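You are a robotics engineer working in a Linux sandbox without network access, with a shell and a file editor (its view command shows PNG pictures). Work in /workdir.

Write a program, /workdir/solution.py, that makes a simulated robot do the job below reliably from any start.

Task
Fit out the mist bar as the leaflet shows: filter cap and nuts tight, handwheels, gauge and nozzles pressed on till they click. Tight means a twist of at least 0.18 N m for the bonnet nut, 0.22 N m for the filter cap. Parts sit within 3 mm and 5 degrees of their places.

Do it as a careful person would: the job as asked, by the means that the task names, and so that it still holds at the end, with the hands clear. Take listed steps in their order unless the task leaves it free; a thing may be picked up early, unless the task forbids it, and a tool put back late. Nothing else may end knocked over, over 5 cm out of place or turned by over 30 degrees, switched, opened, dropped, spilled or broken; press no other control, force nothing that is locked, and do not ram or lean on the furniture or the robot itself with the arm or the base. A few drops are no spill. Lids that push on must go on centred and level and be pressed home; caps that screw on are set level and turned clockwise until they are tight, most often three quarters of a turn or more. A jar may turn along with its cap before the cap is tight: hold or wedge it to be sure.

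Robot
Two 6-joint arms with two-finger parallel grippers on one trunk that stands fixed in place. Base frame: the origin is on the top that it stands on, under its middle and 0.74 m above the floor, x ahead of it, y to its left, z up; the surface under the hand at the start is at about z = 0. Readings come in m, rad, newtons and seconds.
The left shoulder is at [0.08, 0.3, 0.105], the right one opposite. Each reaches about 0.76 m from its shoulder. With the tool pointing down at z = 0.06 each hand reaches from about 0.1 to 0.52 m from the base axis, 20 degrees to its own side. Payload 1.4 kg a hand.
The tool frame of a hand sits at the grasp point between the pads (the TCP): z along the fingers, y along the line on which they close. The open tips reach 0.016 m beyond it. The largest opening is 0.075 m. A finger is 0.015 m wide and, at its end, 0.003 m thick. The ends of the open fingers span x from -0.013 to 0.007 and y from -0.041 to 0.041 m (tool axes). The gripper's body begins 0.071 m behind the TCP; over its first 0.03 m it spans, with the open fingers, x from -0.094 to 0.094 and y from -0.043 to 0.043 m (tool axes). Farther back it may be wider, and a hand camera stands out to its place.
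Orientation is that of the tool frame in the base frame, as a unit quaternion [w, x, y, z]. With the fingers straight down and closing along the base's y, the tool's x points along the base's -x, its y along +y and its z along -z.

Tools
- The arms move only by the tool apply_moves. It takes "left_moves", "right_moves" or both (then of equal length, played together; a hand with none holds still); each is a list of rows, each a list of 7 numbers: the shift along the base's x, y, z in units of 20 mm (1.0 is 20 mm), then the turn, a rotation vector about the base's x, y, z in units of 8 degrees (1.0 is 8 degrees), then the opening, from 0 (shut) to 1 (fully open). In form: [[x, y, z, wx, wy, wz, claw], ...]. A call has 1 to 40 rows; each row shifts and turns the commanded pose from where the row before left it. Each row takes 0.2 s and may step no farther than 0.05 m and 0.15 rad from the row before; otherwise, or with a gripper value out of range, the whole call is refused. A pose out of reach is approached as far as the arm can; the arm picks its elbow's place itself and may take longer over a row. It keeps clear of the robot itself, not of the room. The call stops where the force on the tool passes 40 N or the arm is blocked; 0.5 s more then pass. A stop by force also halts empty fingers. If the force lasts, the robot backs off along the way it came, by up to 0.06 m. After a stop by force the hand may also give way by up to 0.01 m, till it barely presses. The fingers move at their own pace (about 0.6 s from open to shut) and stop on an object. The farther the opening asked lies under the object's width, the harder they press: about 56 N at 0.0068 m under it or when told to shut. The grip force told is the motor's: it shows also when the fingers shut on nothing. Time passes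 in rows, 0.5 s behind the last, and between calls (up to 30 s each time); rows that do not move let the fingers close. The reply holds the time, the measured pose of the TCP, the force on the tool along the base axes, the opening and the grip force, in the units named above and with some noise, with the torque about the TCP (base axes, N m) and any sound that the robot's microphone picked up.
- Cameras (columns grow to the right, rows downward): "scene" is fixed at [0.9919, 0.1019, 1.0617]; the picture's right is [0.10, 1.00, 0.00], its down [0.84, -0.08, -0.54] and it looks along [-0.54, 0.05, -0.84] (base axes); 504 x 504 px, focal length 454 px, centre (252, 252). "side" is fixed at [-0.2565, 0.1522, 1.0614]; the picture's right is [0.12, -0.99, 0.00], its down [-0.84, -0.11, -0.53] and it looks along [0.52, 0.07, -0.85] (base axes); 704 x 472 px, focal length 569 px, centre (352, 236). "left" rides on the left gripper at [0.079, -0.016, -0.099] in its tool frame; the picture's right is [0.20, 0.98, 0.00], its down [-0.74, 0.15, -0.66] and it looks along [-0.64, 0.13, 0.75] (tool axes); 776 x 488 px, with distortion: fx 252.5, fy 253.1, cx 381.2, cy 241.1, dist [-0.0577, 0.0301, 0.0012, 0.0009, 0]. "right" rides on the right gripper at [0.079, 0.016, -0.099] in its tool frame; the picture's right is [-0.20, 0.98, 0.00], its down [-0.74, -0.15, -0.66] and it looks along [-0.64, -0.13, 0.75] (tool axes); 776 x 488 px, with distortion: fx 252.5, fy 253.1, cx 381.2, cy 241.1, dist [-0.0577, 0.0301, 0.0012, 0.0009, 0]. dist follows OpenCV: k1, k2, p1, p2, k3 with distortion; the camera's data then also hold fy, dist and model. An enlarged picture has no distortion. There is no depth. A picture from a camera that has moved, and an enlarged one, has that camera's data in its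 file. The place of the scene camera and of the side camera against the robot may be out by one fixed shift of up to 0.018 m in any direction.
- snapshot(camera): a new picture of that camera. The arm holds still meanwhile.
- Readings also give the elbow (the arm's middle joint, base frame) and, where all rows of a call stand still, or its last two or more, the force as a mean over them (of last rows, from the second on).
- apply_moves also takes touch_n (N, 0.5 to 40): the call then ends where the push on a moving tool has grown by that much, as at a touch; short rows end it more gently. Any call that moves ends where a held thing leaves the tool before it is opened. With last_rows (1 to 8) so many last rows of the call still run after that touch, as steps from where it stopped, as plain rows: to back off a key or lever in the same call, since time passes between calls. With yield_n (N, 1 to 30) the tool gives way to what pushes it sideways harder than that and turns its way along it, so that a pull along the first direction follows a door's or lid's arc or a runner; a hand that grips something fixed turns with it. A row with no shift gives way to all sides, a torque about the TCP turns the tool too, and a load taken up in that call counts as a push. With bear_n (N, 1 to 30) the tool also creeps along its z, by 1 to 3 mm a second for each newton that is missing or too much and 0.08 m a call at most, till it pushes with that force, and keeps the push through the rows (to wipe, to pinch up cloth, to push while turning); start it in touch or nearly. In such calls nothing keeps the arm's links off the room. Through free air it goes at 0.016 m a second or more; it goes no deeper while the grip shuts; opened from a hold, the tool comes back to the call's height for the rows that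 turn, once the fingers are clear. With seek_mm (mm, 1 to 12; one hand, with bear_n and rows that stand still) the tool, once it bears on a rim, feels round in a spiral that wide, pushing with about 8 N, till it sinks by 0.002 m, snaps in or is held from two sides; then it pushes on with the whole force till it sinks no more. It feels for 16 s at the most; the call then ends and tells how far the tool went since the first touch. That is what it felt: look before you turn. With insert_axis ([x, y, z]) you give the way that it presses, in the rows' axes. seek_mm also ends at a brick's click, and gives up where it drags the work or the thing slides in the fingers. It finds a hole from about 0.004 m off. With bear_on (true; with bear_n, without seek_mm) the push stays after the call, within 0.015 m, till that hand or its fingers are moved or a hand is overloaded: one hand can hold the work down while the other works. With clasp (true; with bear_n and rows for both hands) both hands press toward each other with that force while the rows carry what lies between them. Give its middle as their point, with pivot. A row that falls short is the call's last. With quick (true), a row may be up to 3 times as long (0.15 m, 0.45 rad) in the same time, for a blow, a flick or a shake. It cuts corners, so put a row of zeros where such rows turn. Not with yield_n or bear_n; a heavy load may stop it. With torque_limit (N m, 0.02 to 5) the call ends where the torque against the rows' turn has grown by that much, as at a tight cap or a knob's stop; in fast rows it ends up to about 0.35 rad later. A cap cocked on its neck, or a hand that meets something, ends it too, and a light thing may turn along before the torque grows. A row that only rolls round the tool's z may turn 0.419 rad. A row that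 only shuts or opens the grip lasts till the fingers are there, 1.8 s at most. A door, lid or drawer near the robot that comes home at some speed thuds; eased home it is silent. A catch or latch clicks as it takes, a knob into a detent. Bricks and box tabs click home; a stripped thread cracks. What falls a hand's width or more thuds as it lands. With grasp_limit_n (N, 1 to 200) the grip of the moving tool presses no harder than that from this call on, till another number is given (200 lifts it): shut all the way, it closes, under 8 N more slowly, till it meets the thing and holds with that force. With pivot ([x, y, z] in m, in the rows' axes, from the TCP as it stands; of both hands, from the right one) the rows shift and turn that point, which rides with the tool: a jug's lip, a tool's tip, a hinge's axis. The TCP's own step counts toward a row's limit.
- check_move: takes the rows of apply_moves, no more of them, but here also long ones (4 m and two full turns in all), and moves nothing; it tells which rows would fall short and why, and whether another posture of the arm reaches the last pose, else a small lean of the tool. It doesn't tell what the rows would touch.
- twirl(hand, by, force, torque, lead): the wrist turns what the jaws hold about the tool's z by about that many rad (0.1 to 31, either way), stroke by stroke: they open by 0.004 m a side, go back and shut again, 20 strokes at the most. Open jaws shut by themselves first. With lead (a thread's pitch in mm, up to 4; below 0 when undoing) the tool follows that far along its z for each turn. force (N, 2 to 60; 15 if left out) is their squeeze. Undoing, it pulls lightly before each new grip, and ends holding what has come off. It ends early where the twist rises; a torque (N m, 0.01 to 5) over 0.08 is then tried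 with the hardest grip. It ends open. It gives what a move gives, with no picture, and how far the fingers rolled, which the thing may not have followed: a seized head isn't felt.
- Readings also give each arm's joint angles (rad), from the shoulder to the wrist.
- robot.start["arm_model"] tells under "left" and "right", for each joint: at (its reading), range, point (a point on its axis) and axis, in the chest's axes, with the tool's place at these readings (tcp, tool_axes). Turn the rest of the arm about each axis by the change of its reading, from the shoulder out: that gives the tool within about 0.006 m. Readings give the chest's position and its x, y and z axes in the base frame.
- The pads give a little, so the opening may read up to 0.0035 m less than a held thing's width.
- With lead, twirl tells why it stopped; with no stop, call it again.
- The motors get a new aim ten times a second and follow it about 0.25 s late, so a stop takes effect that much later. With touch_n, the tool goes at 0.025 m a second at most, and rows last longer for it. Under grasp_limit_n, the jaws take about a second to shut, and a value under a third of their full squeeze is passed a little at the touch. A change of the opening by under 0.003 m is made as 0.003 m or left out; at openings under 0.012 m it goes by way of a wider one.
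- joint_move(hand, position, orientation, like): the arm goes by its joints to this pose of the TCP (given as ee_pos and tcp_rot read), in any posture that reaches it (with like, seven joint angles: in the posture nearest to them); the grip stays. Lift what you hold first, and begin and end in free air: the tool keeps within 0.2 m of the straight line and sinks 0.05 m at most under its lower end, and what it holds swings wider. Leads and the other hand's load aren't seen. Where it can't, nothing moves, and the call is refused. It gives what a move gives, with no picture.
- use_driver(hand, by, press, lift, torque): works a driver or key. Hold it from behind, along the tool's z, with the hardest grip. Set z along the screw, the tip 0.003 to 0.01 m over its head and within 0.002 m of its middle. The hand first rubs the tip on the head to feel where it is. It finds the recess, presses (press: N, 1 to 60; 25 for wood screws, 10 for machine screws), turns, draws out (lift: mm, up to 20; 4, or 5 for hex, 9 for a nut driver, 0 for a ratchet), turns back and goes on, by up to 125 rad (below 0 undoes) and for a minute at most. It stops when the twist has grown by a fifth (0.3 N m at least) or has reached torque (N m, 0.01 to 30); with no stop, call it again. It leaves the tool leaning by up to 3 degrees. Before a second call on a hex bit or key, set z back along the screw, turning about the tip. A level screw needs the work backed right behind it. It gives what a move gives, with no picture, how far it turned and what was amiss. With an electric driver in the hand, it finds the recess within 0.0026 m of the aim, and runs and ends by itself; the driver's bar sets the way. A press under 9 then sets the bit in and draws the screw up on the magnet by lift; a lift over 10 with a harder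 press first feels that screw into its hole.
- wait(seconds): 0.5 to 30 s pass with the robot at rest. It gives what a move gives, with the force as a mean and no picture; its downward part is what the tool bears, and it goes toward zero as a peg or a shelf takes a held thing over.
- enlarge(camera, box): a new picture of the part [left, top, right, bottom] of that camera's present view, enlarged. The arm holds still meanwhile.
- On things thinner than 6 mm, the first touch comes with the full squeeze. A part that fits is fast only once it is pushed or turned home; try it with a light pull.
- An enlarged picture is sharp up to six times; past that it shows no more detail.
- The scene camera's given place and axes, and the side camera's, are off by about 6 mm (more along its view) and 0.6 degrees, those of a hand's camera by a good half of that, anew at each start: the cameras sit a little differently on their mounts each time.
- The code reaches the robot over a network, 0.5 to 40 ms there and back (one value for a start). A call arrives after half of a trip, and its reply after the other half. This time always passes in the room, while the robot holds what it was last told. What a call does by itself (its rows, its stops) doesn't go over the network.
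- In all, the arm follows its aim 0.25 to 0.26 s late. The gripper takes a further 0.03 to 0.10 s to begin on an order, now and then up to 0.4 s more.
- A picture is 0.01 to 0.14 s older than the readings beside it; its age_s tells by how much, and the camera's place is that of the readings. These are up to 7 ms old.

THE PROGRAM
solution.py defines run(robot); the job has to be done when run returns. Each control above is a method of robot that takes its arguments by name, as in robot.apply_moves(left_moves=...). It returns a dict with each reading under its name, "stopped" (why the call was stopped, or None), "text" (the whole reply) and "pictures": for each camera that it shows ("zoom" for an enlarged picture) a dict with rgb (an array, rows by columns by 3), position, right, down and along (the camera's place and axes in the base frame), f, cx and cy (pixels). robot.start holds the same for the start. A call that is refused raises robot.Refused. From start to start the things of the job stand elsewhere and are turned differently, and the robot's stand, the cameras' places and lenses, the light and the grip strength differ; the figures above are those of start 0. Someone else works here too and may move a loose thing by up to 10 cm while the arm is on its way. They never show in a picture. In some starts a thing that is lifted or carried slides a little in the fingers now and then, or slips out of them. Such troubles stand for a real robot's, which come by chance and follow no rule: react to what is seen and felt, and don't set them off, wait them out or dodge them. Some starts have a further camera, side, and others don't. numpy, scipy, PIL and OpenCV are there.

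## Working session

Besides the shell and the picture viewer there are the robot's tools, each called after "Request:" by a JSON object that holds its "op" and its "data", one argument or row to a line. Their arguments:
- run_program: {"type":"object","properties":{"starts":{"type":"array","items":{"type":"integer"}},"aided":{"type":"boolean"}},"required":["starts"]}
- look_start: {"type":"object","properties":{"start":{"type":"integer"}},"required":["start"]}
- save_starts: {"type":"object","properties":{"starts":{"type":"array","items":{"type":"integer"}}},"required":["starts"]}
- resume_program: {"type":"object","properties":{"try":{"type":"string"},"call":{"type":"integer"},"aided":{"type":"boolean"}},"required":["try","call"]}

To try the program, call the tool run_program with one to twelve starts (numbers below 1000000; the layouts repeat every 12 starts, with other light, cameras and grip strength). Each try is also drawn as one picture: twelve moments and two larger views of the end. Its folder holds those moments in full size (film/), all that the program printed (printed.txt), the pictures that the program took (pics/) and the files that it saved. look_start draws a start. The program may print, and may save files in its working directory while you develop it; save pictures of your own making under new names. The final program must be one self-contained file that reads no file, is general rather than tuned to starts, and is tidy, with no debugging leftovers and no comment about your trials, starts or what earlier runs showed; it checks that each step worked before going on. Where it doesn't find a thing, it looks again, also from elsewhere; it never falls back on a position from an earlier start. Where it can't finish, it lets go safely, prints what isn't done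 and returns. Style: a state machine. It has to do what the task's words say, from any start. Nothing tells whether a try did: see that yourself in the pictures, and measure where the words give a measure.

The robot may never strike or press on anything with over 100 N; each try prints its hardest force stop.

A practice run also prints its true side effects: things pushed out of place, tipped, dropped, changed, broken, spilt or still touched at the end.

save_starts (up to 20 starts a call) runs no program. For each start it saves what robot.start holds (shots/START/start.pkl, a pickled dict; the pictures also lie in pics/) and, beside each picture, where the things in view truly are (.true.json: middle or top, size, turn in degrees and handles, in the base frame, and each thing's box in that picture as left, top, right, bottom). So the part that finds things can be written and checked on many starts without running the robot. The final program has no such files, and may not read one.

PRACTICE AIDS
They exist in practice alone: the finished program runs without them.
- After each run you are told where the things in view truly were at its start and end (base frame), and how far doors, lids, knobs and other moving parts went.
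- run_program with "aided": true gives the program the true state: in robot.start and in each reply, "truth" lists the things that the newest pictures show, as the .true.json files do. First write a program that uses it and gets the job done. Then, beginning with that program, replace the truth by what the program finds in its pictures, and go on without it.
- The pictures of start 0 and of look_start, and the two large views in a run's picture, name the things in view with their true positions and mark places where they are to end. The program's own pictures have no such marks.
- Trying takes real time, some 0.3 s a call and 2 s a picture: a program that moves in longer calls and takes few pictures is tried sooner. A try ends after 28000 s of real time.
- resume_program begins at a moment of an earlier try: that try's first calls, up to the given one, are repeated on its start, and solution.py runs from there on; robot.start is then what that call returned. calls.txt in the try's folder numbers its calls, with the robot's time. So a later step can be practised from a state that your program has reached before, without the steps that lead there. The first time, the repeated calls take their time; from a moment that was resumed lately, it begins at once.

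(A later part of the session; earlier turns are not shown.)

```bash
cd /workdir && cat src/h_find.py src/c_models.py
```

```text
# ---------------------------------------------------------------- what is where

CELLS = np.array(list(itertools.product(np.arange(-0.6, 0.72, 0.025), np.arange(-0.37, 0.31, 0.025), [0.01])))


class Thing:
    """A loose thing, where it was last seen, and how far off that may be."""

    def __init__(self, kind, pose, sightings=0):
        self.kind, self.solids, self.pose = kind, kind.solids, pose
        self.blur, self.sightings, self.failures = 0.01, sightings, []
        self.level = self.middle[2]

    @property
    def middle(self):
        return carry(self.pose, self.kind.middle)

    @property
    def lying(self):
        return abs(self.pose[2, 2]) < 0.7

    @property
    def askew(self):
        tilts = np.arccos(np.clip([pose[2, 2] for pose in (self.pose, *self.kind.rests)], -1, 1))
        return np.abs(tilts[1:] - tilts[0]).min() > 5 * DEG


class Scene:
    """The arms, the bar with what has been fitted to it, and the loose things."""

    def __init__(self, robot):
        self.calibration = Calibration()
        self.arms = [Arm(robot, side, self.calibration) for side in SIDES]
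        self.loose, self.fitted, self.astray = [], [], set()
        self.unseen = np.ones(len(CELLS))
        self.floor = 0.1

    @property
    def bar(self):
        return self.calibration.bar()

    def all_of(self, kind):
        return [thing for thing in self.loose if thing.kind is kind]

    def other(self, arm):
        return self.arms[arm is self.arms[0]]

    def look(self, arm, points=None, margin=0.01, closest=6, slip=None):
        """A picture from a hand. `slip` is how far the arm's readings are known to be off in this posture."""
        view = arm.look(points, margin, closest)
        view.other_joints = self.other(arm).joints
        if slip is not None:
            view.pose, view.slip = inverse(slip) @ view.pose, slip
        return view

    def robot_in(self, view):
        """The robot's own bodies as they stood when a picture was taken."""
        arm, other = view.arm, self.other(view.arm)
        tool = view.pose @ inverse(arm.camera_in_tool())
        bodies = [Body(fingers(view.gap) + PALM, tool), Body(STAND, np.eye(4))]
        for side, joints in ((arm.side, arm.true(view.reading)), (other.side, view.other_joints)):
            links = link_poses(side, joints)
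            bodies += [Body(ARM_FOOT, frame(None, shoulder(side) * [1, 1, 0]))] + [Body(solids, links[i]) for i, solids in LIMBS]
        bodies.append(Body(fingers(OPEN) + PALM + WRIST, links[-1]))
        return bodies + ([Body(arm.held.solids, tool @ arm.held.in_tool)] if arm.held else [])

    def fixed(self, bar):
        return [Body(BAR + HOSE + WALL, bar)] + [Body(thing.solids, bar @ thing.pose) for thing in self.fitted]

    def see_fingers(self, view):
        """Learns the camera's mount from the fingers in a picture."""
        arm = view.arm
        return self.calibration.learn(view, fingers(view.gap), lambda state: view.pose @ inverse(arm.camera_in_tool(state)),
                                      [Body(PALM, view.pose @ inverse(arm.camera_in_tool()))], doubt_of(0.3 * MM, 0.25 * DEG))

    def spot_bar(self, views):
        """Finds the bar by its row of coloured sockets."""
        best, found = 0.0, None
        for view in views:
            backdrop = Backdrop(view, self.robot_in(view))
            blue, orange = ([view.on_level(pixel, 0.045)[0] for pixel, _, _ in backdrop.spots(HUES.index(hue), 2.5 * MM)]
                            for hue in ("blue", "orange"))
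            for a, b, end in itertools.product(blue, orange, (0, 3)):
                if abs(norm(a - b) - 0.07) < 0.018:
                    along = (b - a) * (1 if end == 0 else -1)
                    pose = frame(rot_z(math.atan2(along[1], along[0])), a * [1, 1, 0]) @ inverse(at_mm(*NOZZLES_AT[end][0]))
                    pose = backdrop.slide(BAR_SKIN, pose, 0.015, 5 * DEG, (0.07, 0.03, 0))
                    (gain,), (agree,), (seen,) = backdrop.rate(BAR_SKIN, pose[None])
                    if agree > 0.3 and seen > 0.5 and gain * agree > best:
                        best, found = gain * agree, pose
        if found is not None:
            self.calibration.state[:3] = *found[:2, 3], math.atan2(found[1, 0], found[0, 0])
        return found is not None

    def see_bar(self, view):
        """Learns from the bar in a picture, and shifts the view so that it agrees with the bar's pose."""
        def seen(state):
            return view.pose @ inverse(view.arm.camera(view.reading, state)) @ self.calibration.bar(state)

        def guess(pose, reach):
            return pose if reach < 6 * MM else Backdrop(view, others).slide(BAR_SKIN, pose, 3 * reach, 4 * DEG, (0.05, 0.03, 0))

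        view.pose = view.arm.camera(view.reading)
        others = self.robot_in(view) + self.fixed(self.bar)[1:] + [Body(HOSE, self.bar)] + self.loose
        noise = doubt_about(view.pose, self.bar, 0.5 * MM, 0.17 * DEG) + doubt_of(0.3 * MM, 0.08 * DEG)
        fit = self.calibration.learn(view, BAR, seen, others, noise, guess)
        view.pose = view.arm.camera(view.reading) if fit is None else self.bar @ inverse(fit.pose) @ view.pose
        view.slip = view.arm.camera(view.reading) @ inverse(view.pose)
        slopes = self.calibration.slopes(seen)[3:]
        view.waver = 0.002 + (fit is None) * 0.002 + math.sqrt(np.trace(slopes @ self.calibration.doubt @ slopes.T))
        return fit

    def resting_doubt(self, thing, near):
        """How a thing at rest may differ from its pose: freely along its level, but little in height and tilt
        unless it may be leaning on something."""
        if not isinstance(thing.kind, PartKind):
            return doubt_of([0.01, 0.01, 1 * MM], [0.3 * DEG, 0.3 * DEG, 6 * DEG])
        props = obstacles_of(Body(BAR + HOSE, self.bar)) + [o for t in self.loose if t.kind in FIXTURES for o in obstacles_of(t)]
        if thing.askew or thing.lying and clearance(placed(thing.pose, part_balls(thing.kind)), props) < 3 * MM:
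            return doubt_of([5 * MM, 5 * MM, 6 * MM], [8 * DEG, 8 * DEG, 10 * DEG])
        return doubt_of([5 * MM, 5 * MM, (1.6 if near else 0.8) * MM], [0.4 * DEG, 0.4 * DEG, (10 if thing.lying else 0.4) * DEG])

    def measure(self, view, thing, others):
        """Fits a resting thing to a view."""
        sight = thing.middle - view.pose[:3, 3]
        far = norm(sight)
        settled = shifted(thing.pose, sight * (thing.level - thing.middle[2]) / min(sight[2], -0.5 * far))
        fit = Fit(view, Body(thing.solids, settled), others, self.resting_doubt(thing, far < 0.25), 2 * MM + 3 * far / view.f, thing.pose)
        sound = fit.match > 0.4 and fit.points > 6
        if sound:
            thing.pose, thing.blur = fit.pose, blur_at(view, thing)
        return fit.match * sound

    def find_again(self, view, thing):
        """Measures a thing from near, about where it is expected, level or else propped up. Tells whether it is there."""
        kind, before = thing.kind, (thing.pose, thing.blur)
        others = self.robot_in(view) + self.fixed(self.bar) + self.beside(thing)
        backdrop, best = Backdrop(view, others), (0.95, *before)

        def propped():
            middle = frame(None, carry(before[0], kind.middle))
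            poses = [middle @ frame(rot_vec(tilt * rot_z(spin)[0])) @ inverse(middle) @ before[0] for tilt in (0.2, 0.4) for spin in SPINS[::4]]
            poses = np.array([backdrop.slide(kind.skin, pose, 0.01, 0, kind.middle) for pose in poses])
            return poses[np.argmax(backdrop.rate(kind.skin, poses)[0])]

        for reach in (0, 0.012, None):
            thing.pose = propped() if reach is None else backdrop.slide(kind.skin, before[0], reach, 6 * DEG * thing.lying * (reach > 0), kind.middle)
            match = self.measure(view, thing, others) and self.measure(view, thing, others)
            _, (agree,), (seen,) = backdrop.rate(kind.skin, thing.pose[None])
            note('again', kind.name, reach, match, agree, (thing.pose - before[0])[:3, 3] * 1e3)  #D
            score = (max(match, 0.3) + agree - 0.25 * (reach is None)) * (seen > 0.3)
            best = max(best, (score, thing.pose, thing.blur), key=lambda found: found[0])
            if best[0] > (1.3 if reach == 0 else 1.1):
                break
        _, thing.pose, thing.blur = best
        thing.sightings += best[0] > 0.95
        return best[0] > 0.95

    def miss(self, place, reach=0.13):
        """Notes that something may lie unseen near a place."""
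        self.unseen[np.linalg.norm(carry(self.bar, CELLS)[:, :2] - place[:2], axis=1) < reach] = 4

    def see_seat(self, view, seat):
        """Shifts a view so that it agrees with the post of a seat and with what stands on it. Tells whether that worked."""
        def here(pose):
            return norm(pose[:2, 3] - seat.pose[:2, 3]) < 5 * MM and pose[2, 2] > 0.9

        solids = [solid for solid in BAR if isinstance(solid, Lathe) and here(solid.pose)]
        others = [Body([solid for solid in BAR + HOSE + WALL if solid not in solids], self.bar)] + self.robot_in(view) + self.loose
        others += [Body(thing.solids, self.bar @ thing.pose) for thing in self.fitted if not here(thing.pose)]
        solids += [thing.solids[0].moved(thing.pose) for thing in self.fitted if here(thing.pose)]
        mouth = self.bar @ shifted(seat.pose, (seat.entry - seat.home) * UP)
        fit = Fit(view, Body(solids, self.bar), others, doubt_about(mouth, self.bar, 1.2 * MM, 0.3 * DEG), 4 * MM)
        note('seat', round(fit.match, 2), round(fit.points), (carry(inverse(mouth) @ fit.pose @ inverse(self.bar), mouth[:3, 3])) * 1e3)  #D
        shot(view, 'seat', [Body(solids, fit.pose)], others)  #D
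        if fit.match > 0.35 and fit.points > 15:
            view.pose = self.bar @ inverse(fit.pose) @ view.pose
            view.slip = view.arm.camera(view.reading) @ inverse(view.pose)
        return fit.match > 0.35 and fit.points > 15

    def see_held(self, view):
        """Fits the held part to a view. Tells whether that worked."""
        arm, held = view.arm, view.arm.held
        tool = view.pose @ inverse(arm.camera_in_tool())
        others = self.robot_in(view)[:-1] + self.fixed(self.bar) + self.loose
        pose = tool @ held.in_tool
        for wide in (1, 3):
            doubt = doubt_about(tool @ frame(None, (0, 0, 0.009)), pose, np.array([1.5 * wide, 0.5, 1.5 * wide]) * MM, np.array([1, 4 * wide, 1]) * DEG)
            fit = Fit(view, Body(held.solids, pose), others, doubt, 3 * MM * wide)
            note('held', wide, round(fit.match, 2), round(fit.points), step_between(held.in_tool, inverse(tool) @ fit.pose) * 1e3)  #D
            shot(view, 'held', [Body(held.solids, fit.pose)], others)  #D
            if fit.match > 0.45 and fit.points > 15:
                held.in_tool = inverse(tool) @ fit.pose
                return True
        return False

    def see_fitted(self, view, thing):
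        """Measures a part that has been let go on its seat. Tells whether it is there."""
        others = self.robot_in(view) + self.fixed(self.bar)
        fits = []
        for higher in (0, 6 * MM, 0.014):
            body = Body(thing.solids, shifted(thing.pose, higher * UP))
            fits.append(Fit(view, body, others, doubt_of(np.array([0.6, 0.6, 4]) * MM, (1 + 500 * higher) * DEG), 4 * MM))
            note('fitted', higher, fits[-1].match, fits[-1].points, step_between(thing.pose, fits[-1].pose) * 1e3)  #D
            if fits[-1].match > 0.7:
                break
        fit = max(fits, key=lambda fit: fit.match * fit.points ** 0.3)
        shot(view, 'fitted', [Body(thing.solids, fit.pose)], others)  #D
        if fit.match > 0.45 and fit.points > 12:
            thing.pose = fit.pose
        return thing.pose is fit.pose

    def notice(self, view, groups=(FIXTURES, PARTS), sure=None):
        """Follows up the known loose things in a picture, but for one that is sure, and looks for new ones."""
        fixed = self.robot_in(view) + self.fixed(self.bar)
        backdrop = Backdrop(view, fixed)
        for kinds in groups:
            known = [thing for thing in self.loose if thing.kind in kinds]
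            for thing in sorted(known, key=lambda thing: norm(thing.middle - view.pose[:3, 3])):
                if thing is sure or self.follow_up(backdrop, thing, fixed):
                    backdrop.add(thing, thing.kind)
                else:
                    self.loose.remove(thing)
                    self.miss(thing.middle, 0.13 * (thing.sightings > 1))
            for hue in dict.fromkeys(kind.hue for kind in kinds):
                self.discover(backdrop, [kind for kind in kinds if kind.hue == hue], fixed)
        for rack, ring in itertools.product(self.all_of(SMALL_RACK), self.all_of(RING)):
            if carry(inverse(rack.pose), ring.middle)[0] < 0 and ring.pose[2, 3] > 0.9 * PEG_STEP:
                rack.pose = rack.pose @ frame(rot_z(math.pi))
        if PARTS in groups:
            self.cover(backdrop)

    def cover(self, backdrop):
        """Notes which places of the table a picture has shown."""
        view, cells = backdrop.view, carry(self.bar, CELLS)
        sight = sight_of(view, cells, view.zoom)
        pixels = np.where(sight[:, None] > 0, view.project(cells)[0], 0).astype(int) // backdrop.GRAIN
        bare = backdrop.paint[pixels[:, 1], pixels[:, 0]] == PAINT["table"]
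        near = np.linalg.norm(cells - view.pose[:3, 3], axis=1) < backdrop.far[pixels[:, 1], pixels[:, 0]] + 0.03
        self.unseen *= 1 - sight * np.where(bare, 0.9, np.where(near, 0.7, 0.15))
        view.open_cells = (sight > 0) & bare

    def beside(self, thing):
        return [other for other in self.loose if other is not thing and norm(other.middle - thing.middle) < other.kind.reach + thing.kind.reach + 0.08]

    def follow_up(self, backdrop, thing, fixed):
        """Tells whether a thing may still be where it was, and takes its pose from this picture if that is the better one."""
        view, kind = backdrop.view, thing.kind
        blur = blur_at(view, thing)
        _, (agree,), (seen,) = backdrop.rate(kind.skin, thing.pose[None])
        if seen < 0.45 or blur > 0.008:
            return True
        pose = thing.pose
        if agree < 0.8:
            pose = backdrop.slide(kind.skin, pose, 1.5 * (thing.blur + blur), 5 * DEG * (thing.lying or kind in FIXTURES), kind.middle)
            agree = backdrop.rate(kind.skin, pose[None])[1][0]
        if agree < (0.6 if kind in FIXTURES else 0.25):
            proven = thing.sightings > 1
            return seen < 0.7 or blur > max((2.5 - proven) * thing.blur, 0.004) or proven and agree > (0.2 if kind in FIXTURES else -0.1)
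        thing.sightings += 1
        if blur < 1.1 * thing.blur and seen > 0.6:
            before, thing.pose = thing.pose, pose
            if not self.measure(view, thing, fixed + self.beside(thing)):
                thing.pose = before
        return True

    def discover(self, backdrop, kinds, fixed):
        """Tries the kinds of one hue on each spot of that hue that nothing known explains."""
        view, tried = backdrop.view, []
        for _ in range(12):
            spots = [spot for spot in backdrop.spots(kinds[0].hue, 0.3 * min(kind.spot for kind in kinds))
                     if all(norm(spot[0] - pixel) > 4 for pixel in tried) and on_top(self.bar, spot[2])]
            if not spots:
                return
            pixel, size, place = max(spots, key=lambda spot: spot[1])
            tried.append(pixel)
            guesses = [self.guess(backdrop, kind, rest, level, pixel) for kind in kinds if 0.3 < size / kind.spot < 7
                       for rest, level in self.ways_to_rest(kind, place)]
            for _, thing in sorted(filter(None, guesses), key=lambda guess: -guess[0])[:2]:
                if self.measure(view, thing, fixed + self.beside(thing)) and self.admit(thing):
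                    backdrop.add(thing, thing.kind)
                    break

    def level_at(self, place):
        """The height of the table, the plate or the rack under a place."""
        tops = obstacles_of(Body(BAR[:1], self.bar)) + [obstacles_of(rack)[0] for rack in self.loose if rack.kind in RACKS]
        return max([2 * top.half[2] for top in tops if top.distance(np.array([[*place[:2], top.pose[2, 3]]]))[0] < 0], default=0.0)

    def ways_to_rest(self, kind, place):
        """The rests and levels in which a kind is looked for near a place: the unusual ones only if one has gone astray."""
        ways = [(kind.rests[0], PEG_STEP * (kind is RING))]
        if kind in self.astray or kind in (BLUE, ORANGE):
            ways += [(rest, level) for rest in kind.rests for level in {0.0, self.level_at(place)}][kind is not RING:]
        return ways

    def admit(self, thing):
        """Takes in a new thing unless it would be inside another; of two that clash, the one seen better stays."""
        def depth_in(body):
            points = carry(thing.pose, thing.kind.skin.points[::3])
            return -min(obstacle.distance(points).min() for obstacle in obstacles_of(body))

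        if max(map(depth_in, self.fixed(self.bar))) > 4 * MM + thing.blur:
            return False
        leaflets = [Body(EASEL, leaflet.pose) for leaflet in self.all_of(LEAFLET)]
        if thing.kind in PARTS and any(under(easel, thing.middle) for easel in leaflets):
            return False
        clashes = [other for other in self.beside(thing) if (other.kind in PARTS) == (thing.kind in PARTS) and (
            depth_in(other) > 3 * MM or norm(other.middle - thing.middle) < 0.7 * min(other.kind.reach, thing.kind.reach))]
        if any(other.blur * (1.2 if other.kind is thing.kind else 0.6) < thing.blur for other in clashes):
            return any(other.kind is thing.kind for other in clashes)
        self.loose = [other for other in self.loose if other not in clashes] + [thing]
        if thing.kind is LEAFLET:
            self.loose = [other for other in self.loose if other is thing or not under(Body(EASEL, thing.pose), other.middle)]
        return True

    def guess(self, backdrop, kind, rest, level, pixel):
        """The pose in which a kind, resting in one way, best explains a spot, if that is a likely one."""
        view, skin = backdrop.view, kind.skin
        round_ = isinstance(kind, PartKind) and abs(rest[2, 2]) > 0.7
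        poses = frames(turns(2, np.arange(0, 360, 360 if round_ else 15) * DEG), [0, 0, level]) @ rest
        keys = np.flatnonzero(LIKENESS[skin.paint, kind.hue] > 0)
        keys = keys[np.linspace(0, len(keys) - 1, 60 if round_ else 16).astype(int)]
        points = skin.points[keys] @ np.swapaxes(poses[:, :3, :3], 1, 2) + poses[:, None, :3, 3]
        shifts = view.on_level(np.tile(pixel, (points[..., 0].size, 1)), points[..., 2].ravel()) - points.reshape(-1, 3)
        poses = frames(np.eye(3), shifts) @ poses.repeat(len(keys), 0)
        pose = poses[np.argmax(backdrop.rate(skin, poses)[0])]
        pose = backdrop.slide(skin, pose, 0.3 * kind.reach, 0 if round_ else 8 * DEG, kind.middle)
        (gain,), (agree,), (seen,) = backdrop.rate(skin, pose[None])
        thing = Thing(kind, pose)
        if agree < 0.5 or seen < 0.55 or gain < 0.25 * backdrop.area(skin, pose) or blur_at(view, thing) > 0.008:
            return None
        if level not in (0, PEG_STEP) and abs(level - self.level_at(thing.middle)) > 2 * MM:
            return None
        return gain * agree * (1 if rest is kind.rests[0] else 0.85), thing


def on_top(bar, place):
    x, y, _ = carry(inverse(bar), place)
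    return -0.7 < x < 0.8 and -0.42 < y < 0.33 and place[2] < 0.03


def under(body, place):
    return obstacles_of(body)[0].distance(place[None])[0] < 0


def blur_at(view, thing):
    """How far off a thing's place may be when it is taken from this view."""
    toward = view.pose[:3, 3] - thing.middle
    return 0.4 * MM + norm(toward) * (0.5 * view.waver + 0.001 + 0.7 / view.f) / max(unit(toward)[2], 0.2) ** 0.7


def sight_of(view, cells, zoom=1.0):
    """How well (0 to 1) a view shows each of some places on the table."""
    pixels, depth = view.project(cells)
    toward = view.pose[:3, 3] - cells
    return (view.shows(pixels, 20) & (depth > 0.03)) * np.clip(toward[:, 2] / (toward ** 2).sum(1) * zoom ** 0.7 / 2.2, 0, 1) ** 2


def past_fingers(view, points):
    """Which points a whole picture from the hand shows above or beside the fingers."""
    pixels, depth = view.project(points)
    across, down = np.abs(pixels[:, 0] / view.width - 0.5), pixels[:, 1] / view.height
    return view.shows(pixels, 20) & (depth > 0.03) & ((down < 0.4) | (across > 0.3))


# ---------------------------------------------------------------- the things of the job (sizes in mm)

class Kind:
    """A kind of loose thing: its shape, how many there are, the hue by which it is spotted and half the width of
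    that spot, and the poses in which it rests on a level top."""

    def __init__(self, name, solids, count, hue, spot, rests, spacing):
        self.name, self.solids, self.count, self.rests = name, solids, count, rests
        self.hue, self.spot = HUES.index(hue), spot * MM
        self.skin = Skin(solids, spacing * MM)
        self.middle = (self.skin.points.min(0) + self.skin.points.max(0)) / 2
        self.reach = float(np.linalg.norm(self.skin.points - self.middle, axis=1).max())


class PartKind(Kind):
    """A turned part. `holds` are the round stretches (radius, from, to) by which it is gripped. Each of its `rests`, the
    usual one first, is the tilt of its axis and the height of its foot."""

    def __init__(self, name, outline, count, hue, spot, holds, rests):
        shape = Lathe(outline)
        self.radius, self.height = shape.rz.max(0)
        self.holds = np.array(holds) * MM
        rests = [frame(rot_y(tilt * DEG), (0, 0, height * MM)) for tilt, height in rests]
        super().__init__(name, [shape], count, hue, spot, rests, 1.6 + self.radius / MM / 6)


def nozzle(colour):
    outline = [(0, 0, "black"), (3.9, 0), (4.9, 1), (4.9, 14.6), (7.9, 14.6), (7.9, 18.5), (5.8, 21.2), (5.8, 59.6, colour), (10, 59.6),
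               (10, 72.8), (5, 79), (2.1, 79, "brass"), (2.1, 80.4), (0, 80.4)]
    return PartKind(colour + " nozzle", outline, 2, colour, 8, [(5.8, 22, 59), (10, 59.6, 72.8)], [(87.4, 7.3), (0, 0)])


SCREEN = PartKind("filter screen", [
    (0, 0, "yellow"), (15, 0), (15.4, 0.5), (15.4, 6.8), (14.6, 6.8, "mesh"), (14.6, 55.3, "yellow"), (15.4, 55.3), (15.4, 61.5),
    (15, 62), (11.3, 62, "brass bore"), (11.3, 55, "bore"), (11.3, 20), (0, 20)], 1, "yellow", 4, [(15.3, 0, 62)], [(0, 0), (90, 15.4)])
RING = PartKind("sealing ring", [
    (23.3, 0, "green side"), (27, 0), (27.5, 0.5), (27.5, 5.5, "green"), (27, 6), (23.3, 6, "green side"), (23.3, 0)],
    1, "green", 2.6, [], [(0, 0)])
CAP = PartKind("filter cap", [(22, 0, "black"), (27.2, 0), (27.2, 31), (26, 35.4, "black top"), (20.3, 38.4), (0, 38.4)],
               1, "dark", 22, [(27.2, 0, 31)], [(0, 0), (180, 38.4), (90, 27.2)])
CARTRIDGE = PartKind("cartridge", [
    (0, 0, "steel"), (7, 0), (8, 1), (8, 6.3, "rubber"), (8, 8.2, "steel"), (8, 18.2, "rubber"), (8, 20.1, "steel"), (8, 25.6, "brass"),
    (11.3, 25.6), (11.3, 28.7), (5.9, 28.7), (5.9, 56.7), (4.6, 58), (0, 58)], 4, "yellow", 7, [(5.9, 29, 57), (8, 1, 25)], [(0, 0), (82.6, 7.9)])
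NUT = PartKind("bonnet nut", [(13, 0, "black"), (18.1, 0), (18.1, 15, "black top"), (17.1, 16), (6.6, 16, "black"), (6.6, 12), (13, 12), (13, 0)],
               4, "dark", 10, [(18.1, 0, 15)], [(0, 0), (180, 16), (90, 18.1)])
WHEEL = PartKind("handwheel", [(6, 0, "red side"), (19, 0), (19, 12.7, "red"), (17.1, 15), (8, 15, "white"), (0, 15)],
                 4, "red", 7, [(19, 0, 12.7)], [(0, 0), (180, 15), (90, 19)])
GAUGE = PartKind("gauge", [
    (0, 0, "brass"), (3.8, 0), (4.8, 1), (4.8, 15.5), (7.9, 15.5), (7.9, 29.5, "chrome"), (20.8, 29.5), (20.8, 45.4, "grey"),
    (18.4, 46.8, "white"), (0, 46.8)], 1, "white", 9, [(20.8, 29.5, 45.4)], [(0, 0), (180, 46.8), (61, 4), (90, 20.8)])
BLUE, ORANGE = nozzle("blue"), nozzle("orange")

FILTER_AT, GAUGE_AT = (-135, 0), (-67, 0)
VALVES_AT = [(70 * i, 0) for i in range(4)]
NOZZLES_AT = [((70 * i, 66), kind) for i, kind in enumerate((BLUE, ORANGE, ORANGE, BLUE))]


class Seat:
    """Where a part goes: its place on the bar, the heights of its foot at which it clears what stands there, enters
    and is home, and whether it is laid in, pressed or screwed."""

    def __init__(self, kind, at, over, entry, home, fixing):
        self.kind, self.pose, self.fixing = kind, at_mm(*at, home), fixing
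        self.over, self.entry, self.home = over * MM, entry * MM, home * MM


STEPS = [[Seat(SCREEN, FILTER_AT, 85.7, 85.7, 40.2, "lay")], [Seat(RING, FILTER_AT, 102.5, 85.7, 66.2, "lay")],
         [Seat(CAP, FILTER_AT, 102.5, 85.7, 72, "screw")], [Seat(CARTRIDGE, at, 65.7, 65.7, 40.5, "lay") for at in VALVES_AT],
         [Seat(NUT, at, 98.7, 86.7, 57, "screw") for at in VALVES_AT], [Seat(WHEEL, at, 98.7, 98.7, 88.8, "press") for at in VALVES_AT],
         [Seat(GAUGE, GAUGE_AT, 55.7, 55.7, 40.5, "press")], [Seat(kind, at, 49.7, 49.7, 35.3, "press") for at, kind in NOZZLES_AT]]


def post(at, body, shoulder_z, neck, top, bore, depth, paint="grey"):
    inner = "bore" if paint == "grey" else paint + " bore"
    return Lathe([(0, 11.3, "grey"), (body, 11.3), (body, shoulder_z - 0.6), (body - 0.6, shoulder_z), (neck, shoulder_z + 0.01, paint),
                  (neck, top - 0.6), (neck - 0.6, top), (bore + 1.3, top), (bore, top - 1.3, inner), (bore, top - depth),
                  (0, top - depth)], at_mm(*at))


BAR = [block((-179.5, 249.5), (-40, 94), (0, 11.3), "plate"), rod(11.3, (-135, 0, 23.8), (235, 0, 23.8), "grey"),
       post(FILTER_AT, 27.7, 66.2, 21.5, 85.7, 16.3, 45.5), post(GAUGE_AT, 12.7, 40.7, 11, 55.7, 5.3, 15.5, "brass"),
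       *(post(at, 16.7, 52.2, 12.4, 65.7, 8.4, 25) for at in VALVES_AT),
       *(post(at, 11.7, 33.7, 11, 49.7, 5.3, 14.5, kind.name.split()[0]) for at, kind in NOZZLES_AT),
       *(rod(7.3, (x, 10, 22), (x, 66, 22), "grey") for x, _ in VALVES_AT)]
HOSE = [rod(9, a, b, "hose") for a, b in itertools.pairwise(
    [(-135, 20, 23.5), (-137, 65, 22), (-152, 100, 16), (-196, 155, 9), (-215, 220, 9), (-222, 340, 9)])]
WALL = [block((-900, 1000), (480, 560), (0, 900), "unknown"), block((-900, -765), (-900, 560), (0, 900), "unknown")]
BAR_SKIN = Skin(BAR, 14 * MM)
SHEET = Hull(list(itertools.product((-208, 208), (0, 4), (0, 298))), "paper", frame(rot_x(-30.2 * DEG), (0, 0, 7 * MM)))
EASEL = [block((-205, 205), (10, 200), (-10, 100), "unknown")]
LEAFLET = Kind("leaflet", [SHEET], 1, "white", 25, [np.eye(4)], 18)
BIG_RACK = Kind("big rack", [block((-94, 94), (-55, 55), (0, 24), "wood")], 1, "wood", 22, [np.eye(4)], 9)
PEG = Lathe([(0, 20, "wood side"), (25, 20), (25, 28), (18.8, 28), (18.8, 33, "wood"), (17.8, 34), (0, 34)], at_mm(30, 0))
SMALL_RACK = Kind("ring rack", [block((-70, 70), (-31, 31), (0, 20), "wood"), PEG], 1, "wood", 18, [np.eye(4)], 7)
RACKS, PEG_STEP = (BIG_RACK, SMALL_RACK), 28 * MM
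FIXTURES = (LEAFLET, *RACKS)
PARTS = (WHEEL, BLUE, ORANGE, SCREEN, CARTRIDGE, GAUGE, RING, CAP, NUT)

STAND = [rod(54, (0, 0, 0), (0, 0, 60), "unknown"), rod(40, (0, 0, 60), (0, 0, 110), "unknown"), rod(22, (0, 0, 110), (0, 0, 1000), "unknown")]
ARM_FOOT = [block((-37, 37), (-101, 101), (0, 20), "unknown"), rod(40, (0, 0, 20), (0, 0, 105), "unknown")]
LIMBS = ((1, [rod(46, (0, 0, -35), (0, 0, 300), "unknown")]), (2, [rod(42, (-55, 0, -20), (-60, 0, 280), "unknown")]))
WRIST = [rod(60, (-35, 0, -260), (-35, 0, -70), "unknown"), rod(18, (0, 0, -115), (100, 0, -108), "unknown")]

FINGER_CUTS = ((14.2, 5.6, -6.5, -0.1, 2.9), (-12.6, 5.7, -29.6, 0.7, 7.7), (-56, 6.1, -66.9, 3.5, 25.6))
FINGERS = [(side, [(x, side * y, z) for z, front, back, inner, outer in FINGER_CUTS[k:k + 2] for x in (front, back) for y in (inner, outer)])
           for side in (1, -1) for k in (0, 1)]
PALM = [block((-97, 10), (-70, 70), (-95, -55), "unknown"), block((-97, 0), (-50, 50), (-150, -95), "unknown")]


def fingers(gap):
    return [Hull(corners, "finger", frame(None, (0, side * gap / 2, 0))) for side, corners in FINGERS]
```

```bash
cd /workdir && cat dev/drive.py dev/ed.py dev/pv.py dev/lg.sh && cat src/k_survey.py | sed -n 1,117p | cut -c1-190
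```

```text
"""Practice driver: checkpoints and logs around the state machine."""
import lib,ckpt,time,traceback,os,glob
from lib import *
from spy import Spy,keep_view
def drive(robot,resume=None,stop=None,setup=None,views=False):
    R=Spy(robot); DBG.spy=R; DBG.log=open('log.txt','w'); t0=time.time(); store=[]
    if resume:
        job,name,R.n=ckpt.load(resume,R)
        for a in job.scene.arms:
            if a.side+'_ee_pos' in robot.start: a.take(robot.start)
    else: job,name=Job(R),'look_round'
    if views:
        look=lib.Scene.look
        def look2(s,arm,points=None,*a,**k):
            v=look(s,arm,points,*a,**k); keep_view(v,'full' if points is None else 'zoom',store,s); store[-1]['n']=R.n; return v
        lib.Scene.look=look2
    if setup: name=setup(job) or name
    state=getattr(job,name)
    try:
        while state:
            name=state.__name__; ckpt.save((job,name,R.n),f'c{R.n:04d}_{name}.pkl'); note('>',name)
            if stop and stop(job,name): break
            try: state=state()
            except robot.Refused as e:
                note('REFUSED',str(e)[:300],traceback.format_exc()[-700:]); state=job.choose if job.may('refusal',4) else None
    except Exception:
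        note(traceback.format_exc()); print(traceback.format_exc()[-600:])
    finally:
        note('real',round(time.time()-t0),'robot',round(R.spent),'cpu',round(time.process_time()))
        pickle.dump(dict(views=store,log=R.log,start=robot.start,state=job.scene.calibration.state),open('log.pkl','wb'))
import glob
def sub(key,old,new,count=1):
    path=glob.glob(f'/workdir/src/{key}*.py')[0] if len(key)<3 else key
    s=open(path).read(); assert old in s,(path,old[:70]); open(path,'w').write(s.replace(old,new,count))
def redo(key,start,end,new):
    """replaces from the text start up to (not including) the text end"""
    path=glob.glob(f'/workdir/src/{key}*.py')[0]; s=open(path).read(); i=s.index(start); j=s.index(end,i+len(start)) if end else len(s); open(path,'w').write(s[:i]+new+s[j:])
"""Views of a run from its pics/ folder and checkpoints: at(run, n) -> job, view (the picture taken at call n)"""
from t23 import *
import json,re,glob
from mont import mont
def job_at(run,n,after=True):
    fs=sorted(glob.glob(f'/workdir/runs/{run}/c*.pkl')); ns=[int(re.search(r'c(\d+)_',f).group(1)) for f in fs]
    k=min(m for m in ns if m>=n) if after else max(m for m in ns if m<=n)
    return ckpt.load([f for f,m in zip(fs,ns) if m==k][0],Fake)[0]
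def pic_near(run,pose):
    best=None
    for f in sorted(glob.glob(f'/workdir/runs/{run}/pics/*_zoom.json')):
        j=json.load(open(f)); d=norm(np.array(j['position'])-pose[:3,3])+.1*norm(np.array(j['along'])-pose[:3,2])
        if best is None or d<best[0]-1e-9: best=(d,f,j)
    return best
def pics_of(run): return sorted(glob.glob(f'/workdir/runs/{run}/pics/*_zoom.png'))
def at(run,n):
    """the checkpoint must be at the same posture as the picture"""
    job=job_at(run,n); arm=job.move.arm; sc=job.scene
    shot_=cv2.resize(cv2.imread(sorted(glob.glob(f'/workdir/runs/{run}/s{n:04d}_*.jpg'))[0]),(97,61),interpolation=cv2.INTER_AREA).astype(float)
    raw=tool_pose(arm.side,arm.read)@arm.mount; c=[]
    for f in pics_of(run):
        j=json.load(open(f[:-3]+'json'))
        if norm(np.array(j['position'])-raw[:3,3])<.04: c.append((np.abs(cv2.resize(cv2.imread(f),(97,61),interpolation=cv2.INTER_AREA)-shot_).mean(),f,j))
    _,f,j=min(c,key=lambda x:x[0]); j['rgb']=cv2.imread(f)[:,:,::-1]
    v=View(j,arm.camera(arm.read+arm.play)@(inverse(raw)@picture_pose(j) if norm(np.array(j['position'])-raw[:3,3])>.001 else np.eye(4))); v.arm,v.reading,v.gap,v.zoom=arm,arm.read+arm.play,arm.gap,j['f']/253; v.other_joints=sc.other(arm).joints; v.note=str(n)
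    return job,v
def draw(v,bodies,others=(),gamma=1.,scale=1,all_=False):
    im=(255*(v.picture['rgb'][:,:,::-1]/255.)**gamma).astype(np.uint8); im=cv2.resize(im,None,fx=scale,fy=scale,interpolation=cv2.INTER_CUBIC)
    for b in bodies:
        px=v.project(contours_of(b,v.pose[:3,3])[0])[0] if all_ else Outline(v,b,list(others),7.0).pixels
        for p in px: cv2.circle(im,tuple(int(x) for x in ((p+.5)*scale-.5)*8),7,(255,0,255),-1,cv2.LINE_AA,3)
    cv2.putText(im,v.note,(4,16),0,.6,(0,0,255),2); return im
#!/bin/bash
# lg.sh RUN START from to [extra grep -v pattern]
awk -v a=$3 -v b=$4 '$1>=a && $1<=b' /workdir/runs/$1_start$2/log.txt | grep -v "^[0-9]* t[0-9]* > \|held 1 0.[6789]\| F [0-9]\| seat 0.[6-9]\|sight  $\| fitted \| bar 0.[789]\| twist ${5:+\\|$5}" | sed 's/ t[0-9]* / /' | cut -c1-140


# ---------------------------------------------------------------- looking round

MARKS = np.array([(x, y, 40) for x, y in VALVES_AT + [FILTER_AT, GAUGE_AT] + [at for at, _ in NOZZLES_AT]]) * MM


class Survey:
    """Looks round: finds the bar, calibrates the arms on it and finds the loose things."""

    def __init__(self, scene):
        self.scene, self.chance = scene, np.random.default_rng(1)

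    def find_bar(self):
        scene = self.scene
        for swing in (0, 0.5, -0.5, 1.0, -1.0):
            for arm in scene.arms:
                arm.follow((PARKED + [swing, 0, 0, 0, 0, 0], FAST), rest=3)
            if scene.spot_bar([scene.look(arm) for arm in scene.arms]):
                return True
        return False

    def bar_outlooks(self, room, count, near):
        """Postures that show the bar, from near or from wherever, and differ from one another as much as can be."""
        marks, joints = carry(self.scene.bar, MARKS), room.outlooks(self.chance, 2500)
        views = [room.camera_view(q) for q in joints]
        worth = np.array([(past_fingers(view, marks) * sight_of(view, marks) ** (1 if near else 0.15)).sum() for view in views])
        joints = joints[np.argsort(-worth)[:max(count, min((8 if near else 60) * count, (worth > 0.6 * worth.max()).sum()))]]
        chosen = [joints[0]]
        while len(chosen) < min(count, len(joints)):
            apart = np.linalg.norm((joints[:, None] - chosen) * [1, 1, 1, 1.5, 1.5, 0.7], axis=-1).min(1)
            chosen.append(joints[np.argmax(apart)])
        ordered = [chosen.pop(0)]
        while chosen:
            ordered.append(chosen.pop(np.argmin([norm(q - ordered[-1]) for q in chosen])))
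        return ordered

    def look_at_bar(self, arm):
        """A picture of the bar, enlarged if that is far."""
        return self.scene.look(arm, carry(self.scene.bar, MARKS), 0.06)

    def calibrate(self):
        """Learns each arm's errors from its fingers and from views of the bar."""
        scene, finger_views, bar_views = self.scene, [], []
        arms = sorted(scene.arms, key=lambda arm: norm(shoulder(arm.side) - scene.bar[:3, 3]))
        for arm in arms:
            for joints in self.bar_outlooks(Room(scene, arm), 7, arm is arms[0]):
                if Room(scene, arm).travel(joints, rest=4):
                    bar_views.append(self.look_at_bar(arm))
                    if sum(view.arm is arm for view in finger_views) < 3:
                        finger_views.append(scene.look(arm, carry(arm.pose, [(0, -0.04, 0.01), (0, 0.04, 0.01), (0, 0, -0.04)])))
                        scene.see_fingers(finger_views[-1])
                    scene.see_bar(bar_views[-1])
            Room(scene, arm).travel(PARKED)
        scene.calibration.loosen()
        for view in finger_views:
            scene.see_fingers(view)
        sound = [view.arm for view in bar_views if scene.see_bar(view)]
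        note('bar views', [arm.side[0] for arm in sound], 'of', len(bar_views))  #D
        for groups in ((FIXTURES,), (FIXTURES, PARTS)):
            for view in bar_views:
                scene.see_bar(view)
                scene.notice(view, groups)
        return sound.count(arms[0]) >= 3

    def complete(self):
        """Tells whether all things are known, with those that are fitted."""
        scene = self.scene
        known = [thing.kind for thing in scene.loose if thing.sightings] + [thing.kind for thing in scene.fitted]
        return all(known.count(kind) >= kind.count for kind in FIXTURES + PARTS)

    def wanted(self):
        """The places of the table, and how much each is still worth a look."""
        cells = carry(self.scene.bar, CELLS)
        out = np.min([np.linalg.norm(cells - shoulder(side), axis=1) for side in SIDES], 0)
        return cells, self.scene.unseen * (out < 0.86)

    def glance(self, arm):
        """Takes in what a hand sees from where it is: the whole picture, then enlarged what that shows poorly."""
        scene = self.scene
        first = wide = scene.look(arm)
        marks = carry(scene.bar, MARKS)
        if past_fingers(wide, marks).mean() > 0.5 and norm(marks.mean(0) - wide.pose[:3, 3]) > 0.45:
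            first = self.look_at_bar(arm)
        scene.see_bar(first)
        wide.pose, wide.waver = first.pose, first.waver
        scene.notice(wide)
        cells, _ = self.wanted()
        pixels = wide.project(cells)[0] / [wide.width, wide.height]
        for _ in range(3):
            worth = self.wanted()[1] * wide.open_cells * (sight_of(wide, cells, 2.6) - sight_of(wide, cells))
            index = np.flatnonzero(worth > 0.02)
            gains = (np.abs(pixels[index, None] - pixels[index]).max(-1) < 0.16) @ worth[index]
            if not len(index) or gains.max() < 10:
                break
            view = scene.look(arm, cells[index[np.argmax(gains)]], closest=2.6)
            view.pose, view.waver = first.pose, first.waver
            scene.notice(view)

    def look_further(self, places=None):
        """Looks at some places, or else at what hasn't been seen well. Tells whether there was a way to do so."""
        scene, options = self.scene, []
        cells, worth = self.wanted() if places is None else (places, np.ones(len(places)))
        for arm in scene.arms:
            room = Room(scene, arm)
            for joints in room.outlooks(self.chance) if not arm.held else ():
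                view = room.camera_view(joints)
                options.append(((past_fingers(view, cells) * sight_of(view, cells)) @ worth / (4 + np.abs(joints - arm.joints).max()), arm, joints))
        for _, arm, joints in sorted(options, key=lambda option: -option[0])[:12]:
            if Room(scene, arm).travel(joints, rest=3):
                self.glance(arm)
                for place in () if places is None else places:
                    view = scene.look(arm, place, 0.1)
                    scene.see_bar(view)
                    scene.notice(view)
                return True
        return False
```

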